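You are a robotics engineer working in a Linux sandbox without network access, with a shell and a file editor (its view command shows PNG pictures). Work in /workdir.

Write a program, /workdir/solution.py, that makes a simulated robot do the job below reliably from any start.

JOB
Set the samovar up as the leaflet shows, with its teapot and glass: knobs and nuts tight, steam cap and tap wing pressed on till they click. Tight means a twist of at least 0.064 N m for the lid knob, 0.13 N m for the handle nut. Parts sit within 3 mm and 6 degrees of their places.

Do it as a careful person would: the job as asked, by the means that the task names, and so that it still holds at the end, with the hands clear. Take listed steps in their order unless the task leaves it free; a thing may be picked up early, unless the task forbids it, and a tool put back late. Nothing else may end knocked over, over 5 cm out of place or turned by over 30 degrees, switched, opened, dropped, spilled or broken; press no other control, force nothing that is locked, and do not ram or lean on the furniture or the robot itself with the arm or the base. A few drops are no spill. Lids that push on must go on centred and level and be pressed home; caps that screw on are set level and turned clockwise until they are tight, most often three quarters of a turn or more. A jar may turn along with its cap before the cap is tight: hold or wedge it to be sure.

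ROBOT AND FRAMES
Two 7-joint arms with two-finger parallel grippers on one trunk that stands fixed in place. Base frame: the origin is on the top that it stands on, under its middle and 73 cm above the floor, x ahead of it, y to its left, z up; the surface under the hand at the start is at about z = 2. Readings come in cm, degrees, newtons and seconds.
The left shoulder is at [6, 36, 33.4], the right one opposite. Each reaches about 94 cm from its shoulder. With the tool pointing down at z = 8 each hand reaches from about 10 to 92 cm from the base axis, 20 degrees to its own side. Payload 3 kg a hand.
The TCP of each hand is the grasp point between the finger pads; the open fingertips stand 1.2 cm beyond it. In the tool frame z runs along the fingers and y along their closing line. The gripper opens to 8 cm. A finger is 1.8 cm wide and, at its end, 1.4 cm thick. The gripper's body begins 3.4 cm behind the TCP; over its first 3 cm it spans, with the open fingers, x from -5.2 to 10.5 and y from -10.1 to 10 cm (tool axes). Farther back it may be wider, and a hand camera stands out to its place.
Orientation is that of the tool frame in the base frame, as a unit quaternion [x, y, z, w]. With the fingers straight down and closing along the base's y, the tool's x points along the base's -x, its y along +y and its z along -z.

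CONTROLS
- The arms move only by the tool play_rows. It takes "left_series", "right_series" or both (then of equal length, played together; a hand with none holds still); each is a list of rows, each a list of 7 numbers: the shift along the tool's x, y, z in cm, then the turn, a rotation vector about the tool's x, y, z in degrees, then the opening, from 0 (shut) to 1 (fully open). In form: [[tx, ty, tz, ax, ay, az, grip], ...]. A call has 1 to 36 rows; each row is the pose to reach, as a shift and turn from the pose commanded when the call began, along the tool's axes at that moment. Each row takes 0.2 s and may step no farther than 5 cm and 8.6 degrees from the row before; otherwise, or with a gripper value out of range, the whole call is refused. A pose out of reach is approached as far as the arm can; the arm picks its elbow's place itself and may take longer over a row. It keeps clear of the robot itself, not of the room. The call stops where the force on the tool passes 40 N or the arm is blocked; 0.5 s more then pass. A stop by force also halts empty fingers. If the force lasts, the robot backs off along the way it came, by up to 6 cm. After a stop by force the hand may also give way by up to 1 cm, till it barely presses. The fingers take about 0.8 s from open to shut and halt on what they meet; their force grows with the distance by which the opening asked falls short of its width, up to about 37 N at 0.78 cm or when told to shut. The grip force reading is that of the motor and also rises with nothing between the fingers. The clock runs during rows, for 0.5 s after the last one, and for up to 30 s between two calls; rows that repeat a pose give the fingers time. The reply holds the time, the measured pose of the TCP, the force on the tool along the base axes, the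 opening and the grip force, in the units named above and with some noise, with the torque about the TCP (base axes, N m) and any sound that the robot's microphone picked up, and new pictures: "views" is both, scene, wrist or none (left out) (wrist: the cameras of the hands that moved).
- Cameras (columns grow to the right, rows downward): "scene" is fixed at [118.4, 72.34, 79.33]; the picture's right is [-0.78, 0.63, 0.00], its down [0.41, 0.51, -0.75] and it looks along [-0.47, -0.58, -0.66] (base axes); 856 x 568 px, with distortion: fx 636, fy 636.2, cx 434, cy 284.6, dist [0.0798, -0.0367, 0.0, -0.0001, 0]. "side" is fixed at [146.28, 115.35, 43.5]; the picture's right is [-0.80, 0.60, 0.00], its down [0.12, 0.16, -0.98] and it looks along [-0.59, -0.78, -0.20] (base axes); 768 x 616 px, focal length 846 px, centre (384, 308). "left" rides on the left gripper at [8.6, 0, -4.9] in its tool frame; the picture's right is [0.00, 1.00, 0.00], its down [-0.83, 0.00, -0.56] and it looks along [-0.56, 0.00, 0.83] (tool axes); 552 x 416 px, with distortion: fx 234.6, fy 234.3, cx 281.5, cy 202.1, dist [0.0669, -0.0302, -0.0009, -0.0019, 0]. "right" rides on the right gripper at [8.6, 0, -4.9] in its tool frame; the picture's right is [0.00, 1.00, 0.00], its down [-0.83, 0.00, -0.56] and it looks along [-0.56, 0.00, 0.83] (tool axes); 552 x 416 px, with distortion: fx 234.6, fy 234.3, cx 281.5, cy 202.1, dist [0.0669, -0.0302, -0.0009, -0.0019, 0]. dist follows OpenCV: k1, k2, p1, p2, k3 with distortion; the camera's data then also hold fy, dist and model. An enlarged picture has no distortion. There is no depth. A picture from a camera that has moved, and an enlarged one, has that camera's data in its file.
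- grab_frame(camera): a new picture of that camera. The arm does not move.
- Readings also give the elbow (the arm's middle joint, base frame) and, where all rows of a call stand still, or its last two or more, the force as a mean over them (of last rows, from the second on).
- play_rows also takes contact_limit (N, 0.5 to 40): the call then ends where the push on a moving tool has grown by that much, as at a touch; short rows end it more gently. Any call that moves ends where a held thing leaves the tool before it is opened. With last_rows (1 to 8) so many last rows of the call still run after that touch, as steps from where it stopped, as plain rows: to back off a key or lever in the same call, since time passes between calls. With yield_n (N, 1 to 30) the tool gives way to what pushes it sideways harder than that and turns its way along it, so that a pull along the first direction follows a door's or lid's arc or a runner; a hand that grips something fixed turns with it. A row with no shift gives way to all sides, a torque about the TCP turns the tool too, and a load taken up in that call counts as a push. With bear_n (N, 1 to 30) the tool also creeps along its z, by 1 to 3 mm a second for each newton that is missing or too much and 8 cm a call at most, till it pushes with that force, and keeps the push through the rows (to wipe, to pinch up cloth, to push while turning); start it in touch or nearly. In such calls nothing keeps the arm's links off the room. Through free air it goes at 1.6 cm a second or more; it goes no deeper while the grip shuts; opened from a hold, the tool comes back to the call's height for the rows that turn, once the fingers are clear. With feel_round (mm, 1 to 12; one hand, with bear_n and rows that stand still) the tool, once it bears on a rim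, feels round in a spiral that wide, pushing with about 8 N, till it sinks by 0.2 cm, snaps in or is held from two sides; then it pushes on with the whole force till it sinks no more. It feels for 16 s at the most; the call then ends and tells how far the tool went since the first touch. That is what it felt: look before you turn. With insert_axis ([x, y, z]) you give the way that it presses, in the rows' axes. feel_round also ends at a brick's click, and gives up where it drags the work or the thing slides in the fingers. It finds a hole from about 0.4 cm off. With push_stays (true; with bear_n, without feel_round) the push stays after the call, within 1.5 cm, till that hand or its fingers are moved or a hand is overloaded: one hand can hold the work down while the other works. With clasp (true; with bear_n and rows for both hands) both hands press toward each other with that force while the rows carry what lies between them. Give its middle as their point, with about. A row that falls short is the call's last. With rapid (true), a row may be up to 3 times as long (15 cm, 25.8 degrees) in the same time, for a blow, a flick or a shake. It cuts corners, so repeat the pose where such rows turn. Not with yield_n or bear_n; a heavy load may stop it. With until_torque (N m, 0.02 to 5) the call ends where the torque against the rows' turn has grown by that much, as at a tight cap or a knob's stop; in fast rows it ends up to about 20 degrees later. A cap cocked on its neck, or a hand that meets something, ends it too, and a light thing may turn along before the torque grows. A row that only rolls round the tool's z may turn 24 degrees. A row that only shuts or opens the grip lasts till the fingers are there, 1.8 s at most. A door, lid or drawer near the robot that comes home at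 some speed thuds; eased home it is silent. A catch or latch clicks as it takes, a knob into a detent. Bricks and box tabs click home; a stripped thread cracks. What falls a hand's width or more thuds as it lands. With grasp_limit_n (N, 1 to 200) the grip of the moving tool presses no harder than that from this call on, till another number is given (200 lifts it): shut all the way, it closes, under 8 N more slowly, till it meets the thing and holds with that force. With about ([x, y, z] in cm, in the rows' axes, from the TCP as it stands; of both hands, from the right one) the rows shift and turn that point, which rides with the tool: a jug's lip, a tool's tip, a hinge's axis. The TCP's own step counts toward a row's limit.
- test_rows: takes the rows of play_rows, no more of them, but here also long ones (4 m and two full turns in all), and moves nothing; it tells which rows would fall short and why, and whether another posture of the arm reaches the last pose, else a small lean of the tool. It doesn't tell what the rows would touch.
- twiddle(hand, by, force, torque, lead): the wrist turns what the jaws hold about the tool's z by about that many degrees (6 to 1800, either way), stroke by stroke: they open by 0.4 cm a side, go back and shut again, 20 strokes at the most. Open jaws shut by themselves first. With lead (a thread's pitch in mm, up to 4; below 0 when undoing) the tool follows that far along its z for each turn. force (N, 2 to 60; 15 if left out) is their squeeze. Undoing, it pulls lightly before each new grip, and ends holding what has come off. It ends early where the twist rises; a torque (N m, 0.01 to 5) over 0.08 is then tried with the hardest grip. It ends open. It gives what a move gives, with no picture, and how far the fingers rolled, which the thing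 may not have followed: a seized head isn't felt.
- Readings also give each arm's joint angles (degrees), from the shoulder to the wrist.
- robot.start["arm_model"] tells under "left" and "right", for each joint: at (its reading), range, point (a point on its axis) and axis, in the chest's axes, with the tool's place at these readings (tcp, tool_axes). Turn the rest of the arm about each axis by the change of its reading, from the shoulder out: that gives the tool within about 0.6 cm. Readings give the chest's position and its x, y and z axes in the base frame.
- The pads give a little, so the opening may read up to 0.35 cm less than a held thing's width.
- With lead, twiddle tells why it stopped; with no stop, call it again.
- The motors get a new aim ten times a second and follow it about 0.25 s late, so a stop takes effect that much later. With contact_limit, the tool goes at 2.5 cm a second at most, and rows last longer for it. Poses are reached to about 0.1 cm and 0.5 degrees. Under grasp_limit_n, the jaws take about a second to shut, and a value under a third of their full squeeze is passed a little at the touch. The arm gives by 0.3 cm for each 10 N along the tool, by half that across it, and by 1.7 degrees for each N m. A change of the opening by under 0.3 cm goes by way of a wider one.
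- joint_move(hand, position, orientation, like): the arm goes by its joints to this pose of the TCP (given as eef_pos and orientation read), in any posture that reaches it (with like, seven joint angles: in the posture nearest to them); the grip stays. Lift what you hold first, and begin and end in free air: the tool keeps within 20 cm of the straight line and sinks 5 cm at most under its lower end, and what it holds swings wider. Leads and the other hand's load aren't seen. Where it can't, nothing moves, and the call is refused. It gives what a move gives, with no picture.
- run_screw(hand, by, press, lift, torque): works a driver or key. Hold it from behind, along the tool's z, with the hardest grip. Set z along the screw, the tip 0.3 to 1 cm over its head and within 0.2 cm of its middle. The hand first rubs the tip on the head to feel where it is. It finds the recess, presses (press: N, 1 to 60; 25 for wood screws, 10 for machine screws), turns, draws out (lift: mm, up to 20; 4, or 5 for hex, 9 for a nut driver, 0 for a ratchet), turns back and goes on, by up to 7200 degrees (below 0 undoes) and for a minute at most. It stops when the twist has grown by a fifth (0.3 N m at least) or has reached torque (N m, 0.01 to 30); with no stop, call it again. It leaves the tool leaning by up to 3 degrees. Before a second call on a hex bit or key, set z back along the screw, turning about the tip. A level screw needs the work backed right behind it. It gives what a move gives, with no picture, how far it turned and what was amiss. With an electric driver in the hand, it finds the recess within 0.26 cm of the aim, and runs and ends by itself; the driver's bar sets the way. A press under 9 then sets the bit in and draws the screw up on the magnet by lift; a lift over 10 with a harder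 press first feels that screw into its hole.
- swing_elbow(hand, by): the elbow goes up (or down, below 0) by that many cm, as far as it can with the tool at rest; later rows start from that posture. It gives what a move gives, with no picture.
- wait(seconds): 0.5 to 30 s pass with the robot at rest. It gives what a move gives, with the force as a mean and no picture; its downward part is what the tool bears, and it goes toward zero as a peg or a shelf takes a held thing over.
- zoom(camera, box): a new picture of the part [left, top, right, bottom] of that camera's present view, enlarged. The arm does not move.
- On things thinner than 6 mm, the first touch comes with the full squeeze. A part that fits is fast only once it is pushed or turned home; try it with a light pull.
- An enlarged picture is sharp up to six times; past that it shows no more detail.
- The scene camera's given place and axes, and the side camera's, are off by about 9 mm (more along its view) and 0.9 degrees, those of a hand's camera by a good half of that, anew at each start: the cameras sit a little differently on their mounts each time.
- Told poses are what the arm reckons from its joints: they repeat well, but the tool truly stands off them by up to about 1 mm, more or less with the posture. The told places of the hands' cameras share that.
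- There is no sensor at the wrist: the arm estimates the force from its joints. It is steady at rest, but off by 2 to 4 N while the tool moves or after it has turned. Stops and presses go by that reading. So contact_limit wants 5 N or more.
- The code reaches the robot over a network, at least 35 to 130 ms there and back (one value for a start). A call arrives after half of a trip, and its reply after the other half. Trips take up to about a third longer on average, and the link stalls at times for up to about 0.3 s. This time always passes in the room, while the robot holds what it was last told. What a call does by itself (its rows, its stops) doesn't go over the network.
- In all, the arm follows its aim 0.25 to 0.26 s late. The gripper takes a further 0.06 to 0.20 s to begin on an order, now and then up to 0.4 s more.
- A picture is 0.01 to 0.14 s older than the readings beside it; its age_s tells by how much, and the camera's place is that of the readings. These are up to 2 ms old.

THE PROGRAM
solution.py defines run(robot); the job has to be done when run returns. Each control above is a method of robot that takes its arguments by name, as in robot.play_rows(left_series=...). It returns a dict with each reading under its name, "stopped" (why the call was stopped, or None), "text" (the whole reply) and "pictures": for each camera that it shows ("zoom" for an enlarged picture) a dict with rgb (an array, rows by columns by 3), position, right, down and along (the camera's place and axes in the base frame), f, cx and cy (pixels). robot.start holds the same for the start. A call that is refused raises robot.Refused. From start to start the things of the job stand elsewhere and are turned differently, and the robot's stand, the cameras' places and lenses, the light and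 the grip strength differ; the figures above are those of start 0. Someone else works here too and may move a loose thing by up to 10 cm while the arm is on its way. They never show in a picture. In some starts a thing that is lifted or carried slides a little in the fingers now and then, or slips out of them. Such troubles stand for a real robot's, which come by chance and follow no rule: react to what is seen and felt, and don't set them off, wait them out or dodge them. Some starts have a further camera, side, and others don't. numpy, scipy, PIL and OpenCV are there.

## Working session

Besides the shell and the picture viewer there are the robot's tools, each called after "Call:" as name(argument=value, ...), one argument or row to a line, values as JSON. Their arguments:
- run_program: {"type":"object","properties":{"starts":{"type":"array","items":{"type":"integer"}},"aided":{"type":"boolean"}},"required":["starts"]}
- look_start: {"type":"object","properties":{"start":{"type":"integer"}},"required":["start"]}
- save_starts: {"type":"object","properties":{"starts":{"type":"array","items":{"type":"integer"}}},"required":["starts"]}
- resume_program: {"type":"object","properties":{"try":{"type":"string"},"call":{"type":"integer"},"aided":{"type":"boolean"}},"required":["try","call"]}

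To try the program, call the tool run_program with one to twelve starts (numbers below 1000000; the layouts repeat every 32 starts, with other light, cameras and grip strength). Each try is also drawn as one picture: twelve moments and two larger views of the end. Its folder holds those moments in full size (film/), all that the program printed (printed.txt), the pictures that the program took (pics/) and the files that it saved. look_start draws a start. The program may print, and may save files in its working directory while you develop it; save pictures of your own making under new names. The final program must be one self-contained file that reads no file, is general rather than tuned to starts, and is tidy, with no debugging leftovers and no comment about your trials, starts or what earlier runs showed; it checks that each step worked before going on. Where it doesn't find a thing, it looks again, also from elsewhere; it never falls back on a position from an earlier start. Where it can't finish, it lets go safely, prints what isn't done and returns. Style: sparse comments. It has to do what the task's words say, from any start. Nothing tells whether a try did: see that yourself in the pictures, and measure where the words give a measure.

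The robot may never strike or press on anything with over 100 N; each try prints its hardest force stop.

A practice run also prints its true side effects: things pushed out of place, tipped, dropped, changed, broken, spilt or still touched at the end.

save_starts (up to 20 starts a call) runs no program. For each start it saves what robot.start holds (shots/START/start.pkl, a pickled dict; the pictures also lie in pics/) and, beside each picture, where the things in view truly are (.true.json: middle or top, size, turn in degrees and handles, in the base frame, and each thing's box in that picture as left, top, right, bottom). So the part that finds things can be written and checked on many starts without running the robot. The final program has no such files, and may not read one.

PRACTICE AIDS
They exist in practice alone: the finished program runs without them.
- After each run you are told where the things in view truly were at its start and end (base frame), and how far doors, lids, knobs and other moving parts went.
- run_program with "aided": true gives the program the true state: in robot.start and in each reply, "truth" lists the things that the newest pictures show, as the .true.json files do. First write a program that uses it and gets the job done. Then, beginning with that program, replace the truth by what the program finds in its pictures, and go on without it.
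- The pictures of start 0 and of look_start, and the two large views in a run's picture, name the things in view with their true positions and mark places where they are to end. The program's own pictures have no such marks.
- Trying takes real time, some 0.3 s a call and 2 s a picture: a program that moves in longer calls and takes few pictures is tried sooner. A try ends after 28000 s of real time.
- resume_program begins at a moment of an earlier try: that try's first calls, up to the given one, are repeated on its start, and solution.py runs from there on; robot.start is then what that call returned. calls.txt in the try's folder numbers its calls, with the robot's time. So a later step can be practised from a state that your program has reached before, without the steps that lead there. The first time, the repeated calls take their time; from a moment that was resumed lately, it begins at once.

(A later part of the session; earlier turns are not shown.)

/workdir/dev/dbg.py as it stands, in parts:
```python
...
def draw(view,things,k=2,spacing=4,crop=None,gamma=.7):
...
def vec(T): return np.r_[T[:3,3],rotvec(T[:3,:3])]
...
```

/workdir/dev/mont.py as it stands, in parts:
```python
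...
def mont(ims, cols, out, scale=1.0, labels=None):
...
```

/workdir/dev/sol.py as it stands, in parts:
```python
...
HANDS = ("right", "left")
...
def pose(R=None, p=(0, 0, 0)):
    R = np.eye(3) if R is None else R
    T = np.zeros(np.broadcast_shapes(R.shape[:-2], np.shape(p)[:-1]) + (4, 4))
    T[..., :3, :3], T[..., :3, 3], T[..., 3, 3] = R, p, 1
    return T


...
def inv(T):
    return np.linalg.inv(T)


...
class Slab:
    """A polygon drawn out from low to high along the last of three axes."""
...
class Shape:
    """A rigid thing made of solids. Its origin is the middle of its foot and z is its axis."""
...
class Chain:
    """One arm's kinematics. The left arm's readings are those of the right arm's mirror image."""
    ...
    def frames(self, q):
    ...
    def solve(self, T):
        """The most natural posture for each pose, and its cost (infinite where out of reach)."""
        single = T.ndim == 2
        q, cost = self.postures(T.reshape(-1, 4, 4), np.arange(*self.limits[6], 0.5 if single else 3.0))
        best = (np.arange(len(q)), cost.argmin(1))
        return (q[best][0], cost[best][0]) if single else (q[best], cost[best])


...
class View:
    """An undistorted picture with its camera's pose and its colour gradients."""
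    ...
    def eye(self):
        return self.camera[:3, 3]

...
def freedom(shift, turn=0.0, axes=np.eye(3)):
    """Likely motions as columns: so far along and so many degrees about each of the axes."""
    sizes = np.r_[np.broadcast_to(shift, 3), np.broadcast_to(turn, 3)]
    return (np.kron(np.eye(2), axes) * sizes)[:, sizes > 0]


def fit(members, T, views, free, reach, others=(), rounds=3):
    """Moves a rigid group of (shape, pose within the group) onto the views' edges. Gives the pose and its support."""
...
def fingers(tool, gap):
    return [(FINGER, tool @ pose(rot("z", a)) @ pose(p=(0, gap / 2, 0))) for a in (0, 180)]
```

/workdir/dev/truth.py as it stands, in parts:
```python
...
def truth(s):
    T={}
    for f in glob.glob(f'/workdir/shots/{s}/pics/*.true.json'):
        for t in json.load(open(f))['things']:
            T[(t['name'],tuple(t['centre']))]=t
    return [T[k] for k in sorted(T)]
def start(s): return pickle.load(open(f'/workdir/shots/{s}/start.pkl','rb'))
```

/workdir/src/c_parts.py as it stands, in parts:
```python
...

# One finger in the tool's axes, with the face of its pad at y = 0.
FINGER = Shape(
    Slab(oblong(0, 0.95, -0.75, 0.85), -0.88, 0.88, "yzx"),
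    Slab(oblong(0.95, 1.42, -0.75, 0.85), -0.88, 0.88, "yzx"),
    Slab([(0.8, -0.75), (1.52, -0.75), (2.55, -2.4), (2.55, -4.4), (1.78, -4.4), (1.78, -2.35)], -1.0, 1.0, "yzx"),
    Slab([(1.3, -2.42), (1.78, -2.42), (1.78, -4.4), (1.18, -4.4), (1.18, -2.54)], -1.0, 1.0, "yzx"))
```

```bash
cd /workdir && cat src/d_kin.py src/e_vision.py
```

```text
# ---------------------------------------------------------------- arm kinematics

class Chain:
    """One arm's kinematics. The left arm's readings are those of the right arm's mirror image."""
    UPPER, FORE, CRANK, WRIST, TOOL = 31.6, 38.4, 8.25, 8.8, 20.7

    def __init__(self, hand, start):
        model = start["arm_model"][hand]
        self.limits = np.array(model["range"], float)
        self.shoulder = np.array(start["chest position"]) + model["point"][0]
        self.sign = np.array([1.0] * 7 if hand == "right" else [-1, 1, -1, 1, -1, 1, -1])

    def frames(self, q):
        q = np.asarray(q, float) * self.sign
        R3 = rot("z", q[..., 0]) @ rot("y", q[..., 1]) @ rot("z", q[..., 2])
        R4 = R3 @ rot("y", q[..., 3])
        R6 = R4 @ rot("z", q[..., 4]) @ rot("y", q[..., 5])
        elbow = self.shoulder + R3 @ [self.CRANK, 0, self.UPPER]
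        wrist = elbow + R4 @ [-self.CRANK, 0, self.FORE]
        tool = pose(R6 @ rot("z", q[..., 6]), wrist + R6 @ [-self.WRIST, 0, self.TOOL])
        return R3, elbow, R4, wrist, R6, tool

    def tool(self, q):
        return self.frames(q)[-1]

    def spheres(self, q):
        R3, elbow, R4, wrist, R6, _ = self.frames(q)
        side = R6[:, 1]
        centres = [self.shoulder + R3 @ [0, 0, 13], self.shoulder + R3 @ [0, 0, 19], self.shoulder + R3 @ [1.5, 1, 24],
                   elbow + R3 @ [-3, 3, -4], elbow + R3 @ [0, 5, 0], elbow + R3 @ [0, -5, 0],
                   elbow + R4 @ [-5, -2, 5], elbow + R4 @ [-8.25, 0, 11], elbow + R4 @ [-8.25, 0, 17],
                   wrist - 15 * R4[:, 2] + 5 * side, wrist - 8 * R4[:, 2] + 8 * side, wrist + 8 * side, wrist,
                   wrist + R6 @ [-8.8, 0, -4], wrist + R6 @ [-8.8, 0, 2], wrist + R6 @ [-8.8, 0, 6]]
        return np.array(centres), np.array([5.7] * 9 + [4.5, 4.5, 5.2, 5.2, 4.8, 4.8, 4.8])

    def postures(self, T, rolls):
        """Elbow-up joint angles for poses T at each angle of the last joint, and how awkward each is."""
        R6 = T[:, None, :3, :3] @ rot("z", -rolls * self.sign[6])
        tool, pitch = R6[..., 2], R6[..., 1]
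        line = T[:, None, :3, 3] - self.TOOL * tool + self.WRIST * R6[..., 0] - self.shoulder
        d, u = norm(line), unit(line)
        a, b = np.hypot(self.UPPER, self.CRANK), np.hypot(self.FORE, self.CRANK)
        at_wrist = np.arccos(np.clip((b * b + d * d - a * a) / (2 * b * d), -1, 1)) + np.arctan(self.CRANK / self.FORE)
        at_root = np.arccos(np.clip((a * a + d * d - b * b) / (2 * a * d), -1, 1)) + np.arctan(self.CRANK / self.UPPER)
        n = pitch - dot(u, pitch)[..., None] * u
        c = dot(u, pitch) / np.tan(at_wrist) / np.maximum(norm(n), 1e-6)
        m = np.cross(u, unit(n))
        m *= np.where(m[..., 2:] < 0, -1, 1)
        w = np.clip(c, -1, 1)[..., None] * unit(n) + np.sqrt(np.clip(1 - c * c, 0, 1))[..., None] * m
        fore = np.cos(at_wrist)[..., None] * u - np.sin(at_wrist)[..., None] * w
        upper = np.cos(at_root)[..., None] * u + np.sin(at_root)[..., None] * w
        hinge = np.cross(w, u)
        lean = np.where(dot(upper[..., :2], u[..., :2]) < 0, -1, 1)
        swing = np.arctan2(lean * upper[..., 1], lean * upper[..., 0])

        def between(v0, v1, about):
            return np.arctan2(dot(np.cross(v0, v1), about), dot(v0, v1))

        q = np.degrees(np.stack([swing, lean * np.arccos(np.clip(upper[..., 2], -1, 1)),
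                                 between(level(np.degrees(swing) + 90), hinge, upper), at_wrist + at_root,
                                 between(hinge, pitch, fore), between(fore, tool, pitch), 0 * d], -1)) * self.sign
        q[..., 6] = rolls
        room = np.minimum(q - self.limits[:, 0], self.limits[:, 1] - q).min(-1)
        cost = (hinge[..., 2] / 0.5) ** 2 + (q[..., 2] / 120) ** 2 + (q[..., 4] / 90) ** 2 + np.maximum(1 - room / 20, 0)
        return q, np.where((d < a + b - 0.15) & (np.abs(c) <= 1) & (room > 4), cost, np.inf)

    def solve(self, T):
        """The most natural posture for each pose, and its cost (infinite where out of reach)."""
        single = T.ndim == 2
        q, cost = self.postures(T.reshape(-1, 4, 4), np.arange(*self.limits[6], 0.5 if single else 3.0))
        best = (np.arange(len(q)), cost.argmin(1))
        return (q[best][0], cost[best][0]) if single else (q[best], cost[best])
# ---------------------------------------------------------------- pictures and edge fitting

class View:
    """An undistorted picture with its camera's pose and its colour gradients."""

    def __init__(self, picture, camera=None):
        rgb, self.f = picture["rgb"], picture["f"]
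        self.centre = np.array([picture["cx"], picture["cy"]]) - 0.5
        if "dist" in picture:
            K = np.array([[self.f, 0, self.centre[0]], [0, self.f, self.centre[1]], [0, 0, 1]])
            rgb = cv2.undistort(rgb, K + np.diag([0, picture["fy"] - self.f, 0]), np.array(picture["dist"], float), None, K)
        self.rgb, self.size = rgb, np.array(rgb.shape[1::-1])
        self.camera = told_camera(picture) if camera is None else camera
        tone = cv2.GaussianBlur(np.log(rgb.astype(np.float32) + 25), (0, 0), 0.8)
        self.gx, self.gy = cv2.Scharr(tone, -1, 1, 0) / 32, cv2.Scharr(tone, -1, 0, 1) / 32
        self.fingers = []

    @property
    def eye(self):
        return self.camera[:3, 3]

    def project(self, P):
        Q = (P - self.eye) @ self.camera[:3, :3]
        return Q[..., :2] * (self.f / np.maximum(Q[..., 2:], 0.1)) + self.centre

    def shows(self, uv, margin=3):
        return ((uv >= margin) & (uv <= self.size - 1 - margin)).all(-1)

    def scale(self, point):
        return self.f / max((point - self.eye) @ self.camera[:3, 2], 3.0)

    def profiles(self, uv, normals, reach):
        """Strength of edges that run across each normal, at each pixel along it."""
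        at = (uv[:, None] + normals[:, None] * np.arange(-reach, reach + 1)[:, None]).astype(np.float32)
        gx, gy = (cv2.remap(g, at[..., 0], at[..., 1], cv2.INTER_LINEAR) for g in (self.gx, self.gy))
        nx, ny = normals[:, 0, None, None], normals[:, 1, None, None]
        return np.maximum(norm(gx * nx + gy * ny) - 1.3 * norm(gy * nx - gx * ny), 0)


def told_camera(picture):
    axes = np.c_[picture["right"], picture["down"], picture["along"]]
    return pose(Rotation.from_matrix(axes).as_matrix(), picture["position"])


def sight(view, shape, T, others=(), spacing=5):
    """The edges of a shape at T that the view shows past the other things, in the base frame."""
    step = max(spacing / view.scale(apply(T, shape.middle)), shape.radius / 90)
    P, D = shape.edges(apply(inv(T), view.eye), step)
    P, D = apply(T, P), D @ T[:3, :3].T
    seen = view.shows(view.project(P))
    for other, place in [*others, *view.fingers]:
        if not other.clear and seen.any():
            back = inv(place)
            seen[seen] = ~other.hides(apply(back, P[seen]), apply(back, view.eye))
    return P[seen], D[seen]


class Match:
    """The picture's edges near a model's edges, and how a small motion about the pivot shifts the model's."""

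    def __init__(self, view, P, D, pivot, reach):
        self.scale = view.scale(P.mean(0))
        self.reach = int(np.clip(reach * self.scale, 4, 90)) + 2
        uv = view.project(P)
        normals = unit(view.project(P + 0.01 * D) - uv)[:, ::-1] * [1, -1]
        pull = np.stack([dot(view.project(P + 0.01 * e) - uv, normals) for e in np.eye(3)], 1) * 100
        self.J = np.c_[pull, np.radians(np.cross(P - pivot, pull))]
        g = view.profiles(uv, normals, self.reach)
        before, here, after = g[:, :-2], g[:, 1:-1], g[:, 2:]
        self.ridge = np.where((here >= before) & (here > after), np.maximum(here - 0.004, 0) / (here + 0.035), 0)
        rows, best = np.arange(len(g))[:, None], np.argsort(-self.ridge, 1)[:, :6]
        fine = (after - before) / np.maximum(2 * (2 * here - before - after), 1e-6)
        self.offsets = best + 1 - self.reach + np.clip(fine[rows, best], -0.5, 0.5)
        self.strength = self.ridge[rows, best]

    def votes(self, motions, blur):
        width = max(blur * self.scale, 1.0)
        s = np.arange(-self.reach, self.reach + 1)
        field = (self.strength[..., None] ** 2 * np.exp(-0.5 * ((s - self.offsets[..., None]) / width) ** 2)).max(1)
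        some = np.arange(0, len(field), 1 + len(field) // 300)
        at = np.clip(self.J[some] @ motions.T + self.reach + 0.5, 0, 2 * self.reach).astype(int)
        return field[some[:, None], at].mean(0) * len(field)

    def equations(self, motion, blur):
        width = max(blur * self.scale, 0.9)
        residual = self.offsets - (self.J @ motion)[:, None]
        w = self.strength ** 2 * np.exp(-0.5 * (residual / width) ** 2)
        w /= (w.sum(1, keepdims=True) + 0.25) * width ** 2
        return self.J.T @ (self.J * w.sum(1)[:, None]), self.J.T @ (w * self.offsets).sum(1)

    def support(self, motion):
        residual = self.offsets - (self.J @ motion)[:, None]
        return (self.strength * np.exp(-0.5 * (residual / max(0.035 * self.scale, 1.0)) ** 2)).max(1)


def freedom(shift, turn=0.0, axes=np.eye(3)):
    """Likely motions as columns: so far along and so many degrees about each of the axes."""
    sizes = np.r_[np.broadcast_to(shift, 3), np.broadcast_to(turn, 3)]
    return (np.kron(np.eye(2), axes) * sizes)[:, sizes > 0]


def fit(members, T, views, free, reach, others=(), rounds=3):
    """Moves a rigid group of (shape, pose within the group) onto the views' edges. Gives the pose and its support."""
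    support = 0.0
    pivot = apply(T @ members[0][1], members[0][0].middle)
    gone = np.zeros(free.shape[1])
    for turn in range(rounds):
        placed = [(shape, T @ place) for shape, place in members]
        matches = []
        for view in views:
            P, D = map(np.vstack, zip(*[sight(view, *m, [*others, *(o for o in placed if o is not m)]) for m in placed]))
            if len(P) > 10:
                matches.append(Match(view, P, D, pivot, reach))
        if not matches:
            return T, 0.0
        x, blur = np.zeros(free.shape[1]), reach / 2
        if turn == 0:
            tries = np.random.default_rng(0).normal(size=(2500, len(x))) * np.linspace(0, 1, 2500)[:, None] ** 0.3
            blur = reach / 6
            x = tries[np.argmax(sum(m.votes(tries @ free.T, blur) for m in matches) * (1 - 0.004 * dot(tries, tries)))]
        for width in np.geomspace(min(blur, 0.1), 0.022, 14):
            A, b = map(sum, zip(*[m.equations(free @ x, width) for m in matches]))
            x = np.linalg.solve(free.T @ A @ free / 20 + np.eye(len(x)), free.T @ b / 20 - gone)
        gone += x
        motion = free @ x
        support = np.concatenate([m.support(motion) for m in matches]).mean()
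        R = Rotation.from_rotvec(motion[3:], degrees=True).as_matrix()
        T = pose(R, pivot + motion[:3] - R @ pivot) @ T
        pivot = pivot + motion[:3]
        reach = max(reach / 3, 0.12)
    return T, support


def alone(shape):
    return [(shape, np.eye(4))]


def fingers(tool, gap):
    return [(FINGER, tool @ pose(rot("z", a)) @ pose(p=(0, gap / 2, 0))) for a in (0, 180)]
```

```bash
cd /workdir && cat dev/base0.py dev/dbg.py dev/truth.py dev/build.py dev/m7.py; cat solution.py
```

```text
import numpy as np, time, pickle, cv2
from scipy.spatial.transform import Rotation as Rot
def pose(R,p):
    T=np.eye(4); T[:3,:3]=R; T[:3,3]=p; return T
def rot(ax,deg):
    v=np.zeros(3); v['xyz'.index(ax)]=np.radians(deg); return Rot.from_rotvec(v).as_matrix()
DOWN=np.diag([-1.,1,-1])
def down(yaw=0,tilt=0): return rot('z',yaw)@DOWN@rot('y',tilt)
def proj(p,X):
    X=np.atleast_2d(X)-p['position']
    x=X@p['right']/(X@p['along']); y=X@p['down']/(X@p['along'])
    if 'dist' in p:
        k1,k2,p1,p2,k3=p['dist']; r=x*x+y*y; s=1+k1*r+k2*r*r
        x,y=x*s+2*p1*x*y+p2*(r+2*x*x),y*s+p1*(r+2*y*y)+2*p2*x*y
    return np.c_[p['f']*x+p['cx'],p.get('fy',p['f'])*y+p['cy']]
class B:
    def __init__(s,robot):
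        s.r=robot; s.st=dict(robot.start); s.grip={h:s.st[h+'_finger_gap']/8 for h in('left','right')}; s.log=[]
        s.grip={h:(1. if g>0.98 else 0.) for h,g in s.grip.items()}
    def call(s,name,**k):
        t=time.time(); c=s.st['clock']
        r=getattr(s.r,name)(**k); s.st.update({a:b for a,b in r.items() if a!='pictures'})
        if r['stopped']: print(name,'STOP',r['stopped'])
        s.dt=(time.time()-t,s.st['clock']-c)
        return r
    def T(s,h): return pose(Rot.from_quat(s.st[h+'_orientation']).as_matrix(),s.st[h+'_eef_pos'])
    def rows(s,h,T,step=4.,ast=8.):
        D=np.linalg.inv(s.T(h))@T
        v=np.degrees(Rot.from_matrix(D[:3,:3]).as_rotvec())
        n=int(max(1,np.ceil(np.linalg.norm(D[:3,3])/step),np.ceil(np.linalg.norm(v)/ast)))
        return [[*map(float,D[:3,3]*k/n),*map(float,v*k/n),float(s.grip[h])] for k in range(1,n+1)]
    def move(s,h,T,step=4.,hold=0,**k):
        while True:
            rows=s.rows(h,T,step); rows+=rows[-1:]*hold
            r=s.call('play_rows',**{h+'_series':rows[:36]},**k)
            if len(rows)<=36 or r['stopped']: return r
    def setgrip(s,h,g,**k):
        s.grip[h]=g; return s.call('play_rows',**{h+'_series':[[0,0,0,0,0,0,g]]*2},**k)
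    def keep(s,p,cam,tag):
        p=dict(p); p['cam']=cam; p['tag']=tag
        for h in('left','right'):
            p['T'+h]=s.T(h); p['gap'+h]=s.st[h+'_finger_gap']; p['q'+h]=s.st[h+'_joint angles']
        s.log.append(p); return p
    def grab(s,cam,tag=''): return s.keep(s.call('grab_frame',camera=cam)['pictures'][cam],cam,tag)
    def zoom(s,cam,box,tag=''): return s.keep(s.call('zoom',camera=cam,box=[float(b) for b in box])['pictures']['zoom'],cam,tag)
    def zoom_at(s,cam,p,X,k,tag=''):
        H,W=p['rgb'].shape[:2]; u=proj(p,X)[0]; w,h=W/k/2,H/k/2
        u=np.clip(u,[w,h],[W-w,H-h]); return s.zoom(cam,[u[0]-w,u[1]-h,u[0]+w,u[1]+h],tag)
    def save(s): pickle.dump(s.log,open('log.pkl','wb'))
import sys,pickle,glob,time; sys.path.insert(0,'/workdir/dev')
import build; exec(compile(build.source(),'/workdir/dev/sol.py','exec')); open('/workdir/dev/sol.py','w').write(build.source())
from mont import mont
from truth import truth,start
np.set_printoptions(precision=3,suppress=True,linewidth=170)
def draw(view,things,k=2,spacing=4,crop=None,gamma=.7):
    im=cv2.resize((255*(view.rgb[...,::-1]/255.)**gamma).astype(np.uint8),None,fx=k,fy=k,interpolation=cv2.INTER_CUBIC)
    U=[]
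    for m in things:
        P,D=sight(view,*m,[o for o in things if o is not m],spacing)
        uv=(view.project(P)+.5)*k-.5; U.append(uv)
        for u in uv: cv2.circle(im,(int(u[0]*16),int(u[1]*16)),10,(0,255,0),-1,cv2.LINE_AA,4)
    if crop is not None and len(U[0]):
        a=np.maximum(U[0].min(0)-crop,0).astype(int); b=(U[0].max(0)+crop).astype(int); im=im[a[1]:b[1],a[0]:b[0]]
    return im
def delta(v): return pose(Rotation.from_rotvec(v[3:],degrees=True).as_matrix(),v[:3])
def vec(T): return np.r_[T[:3,3],rotvec(T[:3,:3])]
def plane(v,O,ex,ez,xr,zr,ppc,grid=True):
    from prof import rect
    R=v.camera; p=dict(rgb=v.rgb,position=v.eye,right=R[:3,0],down=R[:3,1],along=R[:3,2],f=v.f,cx=v.centre[0],cy=v.centre[1])
    return rect(p,np.array(O,float),np.array(ex,float),np.array(ez,float),xr,zr,ppc,grid)
import json,glob,collections,pickle
def truth(s):
    T={}
    for f in glob.glob(f'/workdir/shots/{s}/pics/*.true.json'):
        for t in json.load(open(f))['things']:
            T[(t['name'],tuple(t['centre']))]=t
    return [T[k] for k in sorted(T)]
def start(s): return pickle.load(open(f'/workdir/shots/{s}/start.pkl','rb'))
import glob
def source(): return '\n\n'.join(open(f).read() for f in sorted(glob.glob('/workdir/src/*.py')))
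if __name__=='__main__':
    open('/workdir/dev/sol.py','w').write(source())
from tune import *
L=pickle.load(open('/workdir/runs/006_start0/log.pkl','rb'))
N=pose(np.array([[0,-.8259,-.5638],[1,0,0],[0,-.5638,.8259]]),[8.6,0,-4.87])
def make(x):
    a,b,c,d,e,f,g,h,i,j,k,l,m,n,o=x
    tip=[(-.58,a),(.9,a),(b,a-.09),(b,.09-a),(.9,-a),(-.58,-a)]
    return Shape(Slab(tip,o,c,'zxy'),Slab(tip,c,d,'zxy'),
      Slab([(e,f),(g,f),(h,i),(h,-4.4),(j,-4.4),(j,n)],-k,k,'yzx'),
      Slab([(l+.12,m),(j,m),(j,-4.4),(l,-4.4),(l,m-.12)],-k,k,'yzx'))
x=[.88,1.13,.97,1.47,.85,-.6,1.6,2.64,-2.25,1.85,1.05,1.27,-2.3,-2.2,0.]
HE={'right':[ 0.187,-0.178,-0.46,-0.379,0.2,0.291],'left':[.51,.16,-.36,-.18,0,.22]}
G=[]
for h in HANDS:
    G.append(dict(T=inv(N@delta(np.array(HE[h]))),free=freedom(.3,.5),obs=[(View(p,np.eye(4)),[f[1] for f in fingers(np.eye(4),p['gap'+h])],[]) for p in L if p['cam']==h and p['tag'].startswith('fing')]))
x=tune(make,x,G)
for h,g in zip(HANDS,G): print(h,vec(inv(N)@inv(g['T'])),HE[h],vec(N@delta(np.array(HE[h]))@g['T']))
S=make(x)
mont([draw(g['obs'][i][0],[(S,g['T']@p) for p in g['obs'][i][1]],1.6)[190:] for g in G for i in (0,5)],2,'../v/a.png')
import sys; sys.path.insert(0,'/workdir/dev')
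from base0 import *
CAM=np.array([8.6,0,-4.9])
def run(robot):
    b=B(robot)
    def view(h,X,yaw,tilt,off,dist,zs,tag):
        R=down(yaw,tilt); d=R@np.array([-np.sin(np.radians(34+off)),0,np.cos(np.radians(34+off))])
        T=pose(R,np.array(X)-dist*d-R@CAM); r=b.move(h,T,hold=1)
        if 'short' in r['text']: print(tag,yaw,'short')
        p=b.grab(h,tag+'_full')
        for Y,k,t in zs: b.zoom_at(h,p,Y,k,t)
    def fingers(h):
        for g in (1,.6,.3,0):
            b.setgrip(h,g); b.zoom(h,[10,211,282,416],'fingL'); b.zoom(h,[260,211,532,416],'fingR')
        b.grip[h]=1
    try:
        b.move('left',pose(down(0),[55,48,40]))
        b.move('right',pose(down(0,30),[32,-30,16]))
        fingers('right')
        lid=[58.8,-25.2,4]; body=[53.4,7.5,16]
        b.move('right',pose(down(0),[50,-25,24]))
        for yaw in (-80,0,90,180):
            view('right',lid,yaw,0,0,27,[(lid,3.3,'lid'),([73.2,-17,5],6,'grip')],'lid')
        b.move('right',pose(down(180),[60,-20,34]))
        for yaw in (180,90,0,-50):
            view('right',body,yaw,0,0,24,[(body,1.8,'body'),([63.4,6.4,10],5,'tap'),([66,13,3],5,'ring')],'body')
        view('right',body,0,25,-9,22,[(body,1.7,'bodytop'),([53.4,7.5,7],5,'inside')],'body')
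        view('right',body,0,15,-5,22,[(body,1.7,'bodytop'),([53.4,7.5,7],5,'inside')],'body')
        view('right',[67.2,-39.7,17],0,25,-7,22,[([67.2,-39.7,17],5,'tube')],'tube')
        b.move('right',pose(down(0),[45,-40,36]))
        tp=[62,43,6]; ho=[84.7,41,5]; cr=[83.1,28.4,5]; wi=[87.5,8.8,4]; st=[46.7,30.9,4]
        view('left',tp,0,30,-4,30,[(tp,3.5,'teapot'),(st,6,'strainer')],'teapot')
        view('left',tp,80,-15,0,24,[(tp,3.2,'teapot'),(ho,6,'holder')],'teapot')
        view('left',ho,0,0,-20,20,[(ho,4.5,'holder'),(cr,4,'crown')],'holder')
        view('left',cr,0,0,-25,20,[(cr,5,'crown'),(wi,6,'wing')],'crown')
        view('left',wi,-60,-20,0,24,[(wi,6,'wing'),(cr,4,'crown')],'wing')
        view('left',[58,7,10],-96,-25,5,32,[([58,7,10],2,'body'),([63.4,6.4,10],6,'tap')],'body')
        view('left',[32,30,16],-180,-15,10,38,[([32,40,10],4,'leaf')],'leaf')
        b.move('left',pose(down(-90,0),[60,45,25]))
        b.move('left',pose(down(0,30),[70,55,20]))
        fingers('left')
    finally: b.save()
```

View /workdir/start0/pics/000_scene.png

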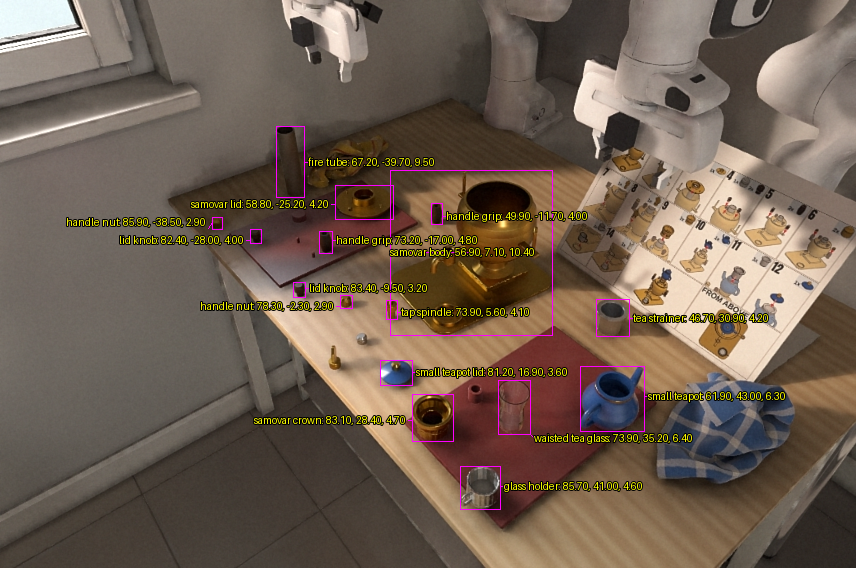

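```bash
cd /workdir && cat dev/tune.py dev/mont.py dev/bundle.py; ls v | head -80; ls shots/0 shots/0/pics; python3 -c "
import sys; sys.path.insert(0,'dev')
from truth import *
for t in truth(0): print(t)
"
```

```text
from dbg import *
def tune(make,x,groups,iters=(.25,.15,.1,.08,.08),sig=.1):
    """groups: dict(T, free, obs=[(view, [places], others)])"""
    x=np.array(x,float); x0=x.copy()
    for reach in iters:
        S=make(x); Ss=[make(x+.01*e) for e in np.eye(len(x))]; off=len(x)+np.r_[0,np.cumsum([g['free'].shape[1] for g in groups])]; ms=[]
        for n,g in enumerate(groups):
            for v,places,others in g['obs']:
                for pl in places:
                    T=g['T']@pl; P,D=sight(v,S,T,[(S,g['T']@q) for q in places if q is not pl]+list(others),4)
                    if len(P)<10: continue
                    m=Match(v,P,D,g['T'][:3,3],reach); Pl=apply(inv(T),P); Dl=D@T[:3,:3]; eye=apply(inv(T),v.eye); J=np.zeros((len(P),off[-1]))
                    for k,s in enumerate(Ss):
                        Q,E=map(np.vstack,zip(*[e for q in s.solids for e in q.edges(eye,.03)]))
                        i=cKDTree(np.c_[Q,E]).query(np.c_[Pl,Dl])[1]; d=Q[i]-Pl; d-=dot(d,Dl)[:,None]*Dl; d[norm(d)>.03]=0
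                        J[:,k]=dot(m.J[:,:3],d@T[:3,:3].T)/.01
                    J[:,off[n]:off[n+1]]=m.J@g['free']; m.J=J; ms.append(m)
        y=np.zeros(off[-1]); pr=np.r_[np.ones(len(x))/sig**2,np.ones(off[-1]-len(x))]; y0=np.r_[x-x0,y[len(x):]]
        for w in np.geomspace(reach/2.5,.015,14):
            A,b=map(sum,zip(*[m.equations(y,w) for m in ms])); y=np.linalg.solve(A/10+np.diag(pr),b/10-pr*y0)
        x+=y[:len(x)]
        for n,g in enumerate(groups):
            mo=g['free']@y[off[n]:off[n+1]]; g['T']=pose(delta(mo)[:3,:3]@g['T'][:3,:3],g['T'][:3,3]+mo[:3])
        print(reach,np.concatenate([m.support(y) for m in ms]).mean().round(3),x.round(3).tolist())
    return x
import sys, numpy as np, cv2
def mont(ims, cols, out, scale=1.0, labels=None):
    ims=[cv2.imread(i) if isinstance(i,str) else i for i in ims]
    ims=[cv2.resize(i,None,fx=scale,fy=scale,interpolation=cv2.INTER_AREA if scale<1 else cv2.INTER_CUBIC) for i in ims]
    h=max(i.shape[0] for i in ims); w=max(i.shape[1] for i in ims)
    rows=(len(ims)+cols-1)//cols
    M=np.zeros((rows*h,cols*w,3),np.uint8)
    for k,i in enumerate(ims):
        if i.ndim==2: i=cv2.cvtColor(i,cv2.COLOR_GRAY2BGR)
        i=i.copy()
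        if labels: cv2.putText(i,str(labels[k]),(3,14),0,0.5,(0,255,255),1)
        M[k//cols*h:k//cols*h+i.shape[0],k%cols*w:k%cols*w+i.shape[1]]=i
    cv2.imwrite(out,M)
if __name__=='__main__':
    mont(sys.argv[4:],int(sys.argv[2]),sys.argv[1],float(sys.argv[3]),[s.split('/')[-1][:-4] for s in sys.argv[4:]])
from dbg import *
def bundle(pics,views,HE,objs,iters=(.5,.3,.15,.12),jit=(.04,.06),verbose=True):
    """objs: list of dict(shape,T,free,pics(optional)); refines HE, per-station jitter and poses"""
    st={}; sid=[st.setdefault((p['cam'],*np.round(p['position'],0),*np.round(p['along'],1)),len(st)) for p in pics]
    Jt=np.zeros((len(st),6)); no=[o['free'].shape[1] for o in objs]; off=12+6*len(st)+np.r_[0,np.cumsum(no)]
    for reach in iters:
        ms=[]
        for k,(p,v) in enumerate(zip(pics,views)):
            v.camera=told_camera(p)@delta(HE[p['cam']]+Jt[sid[k]])
            v.fingers=fingers(p['T'+p['cam']],p['gap'+p['cam']])
            for n,o in enumerate(objs):
                piv=apply(o['T'],(o['shape'].low+o['shape'].high)/2)
                if 'pics' in o and k not in o['pics']: continue
                if not v.shows(v.project(apply(o['T'],o['shape'].cloud))).any() or v.scale(piv)<9: continue
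                P,D=sight(v,o['shape'],o['T'],[(q['shape'],q['T']) for q in objs if q is not o],4)
                if len(P)<10: continue
                m=Match(v,P,D,piv,reach); R=v.camera[:3,:3]
                B=np.zeros((6,off[-1])); c=np.zeros((6,6)); c[:3,:3]=-R; c[3:,3:]=-R; c[:3,3:]=-np.radians(np.cross(R.T,piv-v.eye).T)
                h=HANDS.index(p['cam']); B[:,6*h:6*h+6]=c; B[:,12+6*sid[k]:18+6*sid[k]]=c; B[:,off[n]:off[n+1]]=o['free']
                ms.append((m,B,n))
        x=np.zeros(off[-1]); pr=np.r_[np.ones(12)*.1,np.tile([jit[0]**-2]*3+[jit[1]**-2]*3,len(st)),np.ones(sum(no))]
        x0=np.zeros(off[-1]); x0[12:off[0]]=Jt.ravel()
        for w in np.geomspace(reach/2.5,.022,20):
            A=np.diag(pr); b=-pr*x0
            for m,B,_ in ms:
                a,c=m.equations(B@x,w); A=A+B.T@a@B/10; b=b+B.T@c/10
            x=np.linalg.solve(A,b)
        for h in range(2): HE[HANDS[h]]=HE[HANDS[h]]+x[6*h:6*h+6]
        Jt+=x[12:off[0]].reshape(-1,6)
        for n,o in enumerate(objs):
            mo=o['free']@x[off[n]:off[n+1]]; piv=apply(o['T'],(o['shape'].low+o['shape'].high)/2); R=delta(mo)[:3,:3]; o['T']=pose(R,piv+mo[:3]-R@piv)@o['T']
            s=[m.support(B@x) for m,B,k in ms if k==n]; o['s']=np.concatenate(s).mean() if s else 0
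        if verbose: print(reach,HE,Jt.std(0))
    for k,(p,v) in enumerate(zip(pics,views)): v.camera=told_camera(p)@delta(HE[p['cam']]+Jt[sid[k]])
    return Jt,sid
def hough(views,T,shape,rr,zr,ppc,others=(),at=(0,0,0),prof=None):
    rs=np.arange(*rr,1/ppc*2); zs=np.arange(zr[1],zr[0],-1/ppc*2); acc=np.zeros((len(zs),len(rs))); n=acc+1e-9
    for v in views:
        for a in np.arange(0,360,5.):
            d=level(a); P=apply(T,(rs[None,:,None]*d+zs[:,None,None]*UP+at)); uv=v.project(P); t=unit(v.project(P+.01*T[:3,:3]@np.cross(UP,d))-uv)
            u=uv.astype(np.float32); gx,gy=(cv2.remap(g,u[...,0],u[...,1],1) for g in(v.gx,v.gy))
            g=np.maximum(norm(gx*t[...,1:]-gy*t[...,:1])-1.5*norm(gx*t[...,:1]+gy*t[...,1:]),0); acc+=g/(g+.15); n+=v.shows(uv)
    a=acc/n; a=np.clip(a/a.max(),0,1)**1.3
    im=cv2.resize(cv2.applyColorMap((a*255).astype(np.uint8),cv2.COLORMAP_INFERNO),None,fx=2,fy=2)
    f=lambda r,z:(int(round((r-rr[0])*ppc)),int(round((zr[1]-z)*ppc)))
    for r in np.arange(np.ceil(rr[0]*2)/2,rr[1],.5):
        cv2.putText(im,'%g'%r,(f(r,0)[0],10),0,.35,(255,255,255))
        for z in np.arange(np.ceil(zr[0]*2)/2,zr[1],.5):
            cv2.circle(im,f(r,z),1,(255,255,255),-1); cv2.putText(im,'%g'%z,(0,f(0,z)[1]),0,.35,(255,255,255))
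    for s in shape.solids:
        if isinstance(s,Lathe) and norm(s.at-at)<.5:
            for p in s.profile: cv2.circle(im,f(*p),3,(0,255,0),1)
    return im
a.png
b.png
shots/0:
pics
start.pkl

shots/0/pics:
000_left.json
000_left.png
000_left.true.json
000_right.json
000_right.png
000_right.true.json
000_scene.json
000_scene.png
000_scene.true.json
000_side.json
000_side.png
000_side.true.json
{'name': 'fire tube', 'centre': [67.2, -39.7, 9.5], 'size': [3.8, 3.8, 15.0], 'yaw': 12.0, 'tilt': 0, 'foot_top_z': [2.0, 17.0]}
{'name': 'glass holder', 'centre': [85.7, 41.0, 4.6], 'size': [6.4, 4.3, 3.5], 'yaw': 4.0, 'tilt': 0, 'foot_top_z': [2.8, 6.4], 'box': [319, 265, 341, 294]}
{'name': 'handle grip', 'centre': [49.9, -11.7, 4.0], 'size': [2.2, 2.2, 4.0], 'yaw': -42.0, 'tilt': 0, 'foot_top_z': [2.0, 6.0], 'box': [-17, 109, -1, 129]}
{'name': 'handle grip', 'centre': [73.2, -17.0, 4.8], 'size': [2.2, 2.2, 4.0], 'yaw': 94.0, 'tilt': 0, 'foot_top_z': [2.8, 6.8], 'box': [22, 233, 51, 254]}
{'name': 'handle nut', 'centre': [78.3, -2.3, 2.9], 'size': [1.9, 1.9, 1.8], 'yaw': -45.0, 'tilt': 0, 'foot_top_z': [2.0, 3.8], 'box': [124, 248, 138, 259]}
{'name': 'handle nut', 'centre': [85.9, -38.5, 2.9], 'size': [1.9, 1.9, 1.8], 'yaw': 165.0, 'tilt': 0, 'foot_top_z': [2.0, 3.8], 'box': [-17, 273, -10, 282]}
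{'name': 'lid knob', 'centre': [82.4, -28.0, 4.0], 'size': [1.9, 1.9, 2.4], 'yaw': 68.0, 'tilt': 0, 'foot_top_z': [2.8, 5.2], 'box': [4, 266, 21, 278]}
{'name': 'lid knob', 'centre': [83.4, -9.5, 3.2], 'size': [1.9, 1.9, 2.4], 'yaw': -57.0, 'tilt': 0, 'foot_top_z': [2.0, 4.4], 'box': [96, 265, 111, 278]}
{'name': 'samovar body', 'centre': [56.9, 7.1, 10.4], 'size': [22.4, 26.0, 16.8], 'yaw': 84.0, 'tilt': 0, 'foot_top_z': [2.0, 18.8], 'box': [-17, 65, 206, 230]}
{'name': 'samovar crown', 'centre': [83.1, 28.4, 4.7], 'size': [5.8, 5.8, 3.8], 'yaw': -75.0, 'tilt': 0, 'foot_top_z': [2.8, 6.6], 'box': [261, 260, 288, 289]}
{'name': 'samovar lid', 'centre': [58.8, -25.2, 4.2], 'size': [12.0, 11.7, 2.8], 'yaw': 107.0, 'tilt': 0, 'foot_top_z': [2.8, 5.6], 'box': [-17, 177, -12, 201]}
{'name': 'small teapot', 'centre': [61.9, 43.0, 6.3], 'size': [13.4, 8.0, 7.0], 'yaw': 2.0, 'tilt': 0, 'foot_top_z': [2.8, 9.8], 'box': [334, 165, 384, 232]}
{'name': 'small teapot lid', 'centre': [81.2, 16.9, 3.6], 'size': [5.0, 5.0, 3.1], 'yaw': -163.0, 'tilt': 0, 'foot_top_z': [2.0, 5.1], 'box': [211, 253, 234, 271]}
{'name': 'tap spindle', 'centre': [73.9, 5.6, 4.1], 'size': [1.9, 1.9, 4.1], 'yaw': 99.0, 'tilt': 0, 'foot_top_z': [2.0, 6.1], 'box': [153, 233, 168, 251]}
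{'name': 'tea strainer', 'centre': [46.7, 30.9, 4.2], 'size': [5.2, 5.2, 4.4], 'yaw': -178.0, 'tilt': 0, 'foot_top_z': [2.0, 6.4], 'box': [268, 76, 309, 121]}
{'name': 'waisted tea glass', 'centre': [73.9, 35.2, 6.4], 'size': [4.4, 4.4, 7.2], 'yaw': -166.0, 'tilt': 0, 'foot_top_z': [2.8, 10.0], 'box': [298, 231, 322, 272]}
```

```bash
cd /workdir && python3 - <<'E'
import sys; sys.path.insert(0,'dev')
from dbg import *
s=start(0); print(s['arm_model']['right']['range'],s['arm_model']['left']['range']); p=s['pictures']['left']; print({k:v for k,v in p.items() if k!='rgb'}); print([k for k in s])
L=pickle.load(open('runs/006_start0/log.pkl','rb'))
seen=set()
for p in L:
    h=p['cam']; k=tuple(p['q'+h])
    if k in seen or not p['tag'].endswith('full'): continue
    seen.add(k); c=Chain(h,s); q,cost=c.solve(p['T'+h]); print(h,np.array(k),q.round(0),round(cost,2),(c.frames(q)[1]-c.frames(k)[1]).round(1))
for n in range(0,32,3): s=start(n); print(s['left_eef_pos'],s['left_orientation'],s['right_eef_pos'],s['right_orientation'],s['chest position'],np.round(s['pictures']['scene']['position']))
E
cat runs/006_start0/calls.txt | head -20
```

```text
[[-164.0, 164.0], [-99.0, 99.0], [-164.0, 164.0], [6.0, 174.0], [-164.0, 164.0], [-33.0, 179.0], [-209.0, 119.0]] [[-164.0, 164.0], [-99.0, 99.0], [-164.0, 164.0], [6.0, 174.0], [-164.0, 164.0], [-33.0, 179.0], [-209.0, 119.0]]
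{'position': array([40.35, 29.45, 38.91]), 'right': array([-0.001,  1.   ,  0.002]), 'down': array([ 0.826, -0.   ,  0.563]), 'along': array([ 0.563,  0.002, -0.826]), 'f': 234.6, 'cx': 281.5, 'cy': 202.1, 'fy': 234.3, 'dist': array([ 0.067, -0.03 , -0.001, -0.002,  0.   ]), 'model': 'radial', 'age_s': 0.115}
['stopped', 'text', 'clock', 'left_eef_pos', 'left_orientation', 'left_wrist_force', 'left_wrist_torque', 'left_finger_gap', 'left_grasp_force', 'left_joint angles', 'left_elbow', 'right_eef_pos', 'right_orientation', 'right_wrist_force', 'right_wrist_torque', 'right_finger_gap', 'right_grasp_force', 'right_joint angles', 'right_elbow', 'chest position', 'chest axes', 'pictures', 'arm_model']
right [  9.5   8.3   9.1 126.8  -2.1  45.1  99.9] [ 20.   8.  -1. 127.   0.  45.  98.] 0.0 [-0.3  0.7  0. ]
right [  4.3  -2.3   8.8 140.6   0.6  41.6  12.6] [ 13.  -2.   0. 141.  -0.  42.  13.] 0.0 [ 0.  -0.2  0. ]
right [ -1.2   6.    5.8 130.   -0.3  44.  -85.2] [  6.   6.  -2. 130.   1.  44. -86.] 0.0 [-0.   0.4  0. ]
right [  -4.9   17.6   16.   114.1   -6.3   49.1 -165.4] [  10.   17.    1.  114.   -0.   49. -170.] 0.0 [-0.4  2.2  0.1]
right [  17.6   27.    27.4   87.8  -13.    68.4 -132.6] [  39.   25.    0.   88.   -0.   67. -140.] 0.0 [-2.8  3.2  0.5]
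right [ 22.6  12.6  17.9 106.1  -4.5  62.  -47.7] [ 39.  12.   0. 106.  -0.  62. -50.] 0.0 [-1.1  1.3  0.1]
right [ 33.1  11.9  13.3 106.7  -2.8  61.9  47.4] [ 44.  12.   1. 107.   0.  62.  46.] 0.0 [-0.8  0.8  0. ]
right [39.2 18.3  8.8 97.7 -3.6 64.1 99. ] [47. 18. -0. 98. -0. 64. 97.] 0.0 [-0.9  0.8  0. ]
right [ 26.3  45.8  15.6  54.7   4.5 100.3  39.1] [ 34.  45.   1.  55.  14. 101.  35.] 0.02 [-1.1  1.5  0.2]
right [26.7 28.7 15.5 82.   2.7 81.5 40.6] [37. 28.  2. 82.  9. 82. 37.] 0.01 [-1.4  1.7  0.2]
right [ -3.2  44.    1.   53.6  -2.2 107.3  -2.7] [ -3.  44.  -0.  54.  -2. 107.  -3.] 0.0 [-0.   0.1  0. ]
left [ -0.9  35.5  -6.5  73.5   0.1 100.8  -6.9] [ -5.  35.   0.  73.  -3. 101.  -5.] 0.0 [-0.1  1.1  0. ]
left [ 20.7  10.8 -16.4 128.3 -17.7  41.4  97.8] [ 15.  11. -10. 128. -19.  42.  99.] 0.06 [0.  0.6 0. ]
left [-3.6 70.3  1.8 26.3 -2.3 82.7  2. ] [   9.   86.  -94.   27.  -90.  -94. -209.] inf [-0.1  1.6 -0.3]
left [-2.4 68.9  0.4 28.7 -1.  81.5  2.1] [   9.   86.  -94.   27.  -90.  -94. -209.] inf [-0.   1.7 -1.1]
left [ -3.1  50.1  20.5  75.4  -0.3  43.4 -51.3] [ 10.  48.   3.  75.  18.  45. -60.] 0.05 [-0.7 -3.9  0.6]
left [ -38.6   11.5   44.3  124.9   22.6   49.6 -106.1] [  -0.    8.    5.  124.   31.   52. -112.] 0.12 [-0.3 -3.7  0.3]
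left [ -40.1   -0.1   46.4  116.4    1.9   78.6 -174.1] [  54.   -0.  -47.  116.    2.   79. -174.] 0.16 [-0.   0.1  0. ]
[48.93, 29.48, 34.02] [0.0, 1.0, 0.0, 0.0] [65.04, -22.19, 35.64] [0.0, 1.0, 0.0, -0.001] [0.02, -0.01, 33.4] [118.  72.  79.]
[55.01, 79.17, 30.77] [0.0, 1.0, 0.0, 0.0] [61.84, -26.23, 33.92] [0.0, 1.0, 0.0, 0.0] [0.01, 0.0, 33.4] [103. 103.  82.]
[61.18, 17.7, 32.33] [0.0, 1.0, 0.0, 0.0] [46.97, -22.61, 33.1] [0.0, 1.0, 0.0, 0.0] [-0.01, -0.01, 33.4] [116.  69.  81.]
[50.5, 25.55, 39.39] [0.0, 1.0, 0.0, -0.001] [44.93, -25.35, 35.85] [0.0, 1.0, 0.0, 0.0] [-0.01, 0.01, 33.4] [129.  68.  74.]
[47.76, 21.45, 33.07] [0.0, 1.0, 0.0, -0.001] [54.07, -25.49, 32.06] [0.0, 1.0, 0.0, 0.0] [-0.0, -0.01, 33.41] [105. -46. 104.]
[61.6, 19.77, 35.35] [0.0, 1.0, 0.0, 0.0] [50.41, -28.92, 30.25] [-0.001, 1.0, 0.0, 0.0] [0.01, -0.02, 33.4] [124.  60.  80.]
[58.48, 20.13, 33.21] [0.0, 1.0, 0.0, 0.0] [54.19, -27.64, 30.3] [0.0, 1.0, 0.0, -0.001] [-0.0, 0.02, 33.4] [123.  69.  71.]
[63.92, 26.48, 38.98] [0.0, 1.0, 0.0, 0.0] [50.57, -30.15, 38.5] [0.001, 1.0, 0.0, 0.001] [0.01, -0.0, 33.39] [112. -42. 100.]
[57.69, 30.54, 39.77] [0.0, 1.0, 0.0, 0.0] [59.64, -23.88, 37.45] [0.0, 1.0, 0.0, 0.0] [-0.01, -0.03, 33.39] [105. -46.  99.]
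[49.16, 68.67, 33.19] [0.001, 1.0, 0.0, 0.0] [53.72, -25.81, 37.2] [0.0, 1.0, 0.0, 0.0] [-0.01, 0.01, 33.38] [110.  69. 100.]
[61.53, 32.61, 39.15] [0.0, 1.0, 0.0, 0.0] [53.02, -19.92, 32.42] [0.0, 1.0, 0.0, 0.001] [0.01, 0.01, 33.41] [120.  72.  72.]
1 1.8 s play_rows
2 4.3 s play_rows
3 5.3 s play_rows
4 5.3 s zoom
5 5.4 s zoom
6 6.8 s play_rows
7 6.8 s zoom
8 6.8 s zoom
9 8.0 s play_rows
10 8.0 s zoom
11 8.1 s zoom
12 9.4 s play_rows
13 9.5 s zoom
14 9.6 s zoom
15 11.5 s play_rows
16 14.2 s play_rows
17 14.3 s grab_frame
18 14.3 s zoom
19 14.4 s zoom
20 17.3 s play_rows
```

```bash
cd /workdir && python3 - <<'E'
s=open('src/c_parts.py').read()
i=s.index("# One finger")
s=s[:i]+'''# One finger in the tool's axes, with the face of its pad at y = 0.
FINGERTIP = [(-0.58, 0.87), (0.9, 0.87), (1.02, 0.78), (1.02, -0.78), (0.9, -0.87), (-0.58, -0.87)]
FINGER = Shape(
    Slab(FINGERTIP, 0, 0.925, "zxy"),
    Slab(FINGERTIP, 0.925, 1.42, "zxy"),
    Slab([(0.78, -0.64), (1.51, -0.64), (2.563, -2.25), (2.563, -4.4), (1.774, -4.4), (1.774, -2.26)], -0.96, 0.96, "yzx"),
    Slab([(1.3, -2.28), (1.774, -2.28), (1.774, -4.4), (1.18, -4.4), (1.18, -2.4)], -0.96, 0.96, "yzx"))
'''
open('src/c_parts.py','w').write(s)
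E
cat > dev/m8.py <<'E'
from dbg import *
L=pickle.load(open('/workdir/runs/006_start0/log.pkl','rb'))
N=pose(np.array([[0,-.8259,-.5638],[1,0,0],[0,-.5638,.8259]]),[8.6,0,-4.87])
ims=[]
for h in HANDS:
    ps=[p for p in L if p['cam']==h and p['tag'].startswith('fing')]
    for k in range(0,8,2):
        vs=[View(p,np.eye(4)) for p in ps[k:k+2]]; g=ps[k]['gap'+h]; t=time.time()
        T,s=fit(fingers(np.eye(4),g),inv(N),vs,freedom(.35,.5),.9,rounds=2)
        T,s=fit(fingers(np.eye(4),g),T,vs,freedom(.15,.5),.3,rounds=3)
        print(h,g,vec(inv(N)@inv(T)),vec(N@T),round(s,2),time.time()-t)
        if k in(0,6): ims+=[draw(vs[0],fingers(T,g),1.6)[190:]]
mont(ims,2,'../v/a.png')
E
cd dev && python3 m8.py
```

```text
right 8.0 [ 0.179 -0.131 -0.404 -0.178  0.175  0.31 ] [-0.321 -0.183  0.287  0.319  0.178 -0.157] 0.62 0.1299738883972168
right 4.81 [ 0.192 -0.15  -0.408 -0.26   0.103  0.331] [-0.332 -0.183  0.292  0.272  0.26  -0.215] 0.66 0.11086130142211914
right 2.39 [ 0.19  -0.154 -0.383 -0.349  0.118  0.34 ] [-0.313 -0.183  0.283  0.29   0.349 -0.214] 0.67 0.10527348518371582
right 0.0 [ 0.196 -0.467 -1.113  0.16   0.061  0.04 ] [-1.029 -0.203  0.629  0.073 -0.16   0.001] 0.35 0.0956733226776123
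left 8.0 [ 0.402  0.261 -0.318  0.219  0.175  0.166] [ 0.016 -0.418  0.375  0.239 -0.219 -0.039] 0.56 0.1071462631225586
left 4.81 [ 0.424  0.234 -0.32   0.076  0.079  0.201] [ 0.005 -0.422  0.383  0.179 -0.076 -0.121] 0.61 0.11685919761657715
left 2.39 [ 0.433  0.228 -0.28  -0.053  0.014  0.219] [ 0.034 -0.42   0.367  0.135  0.053 -0.172] 0.61 0.13199424743652344
left 0.0 [ 0.471 -0.06  -0.903  0.217 -0.198 -0.201] [-0.579 -0.453  0.68  -0.277 -0.217  0.054] 0.28 0.13051605224609375
```

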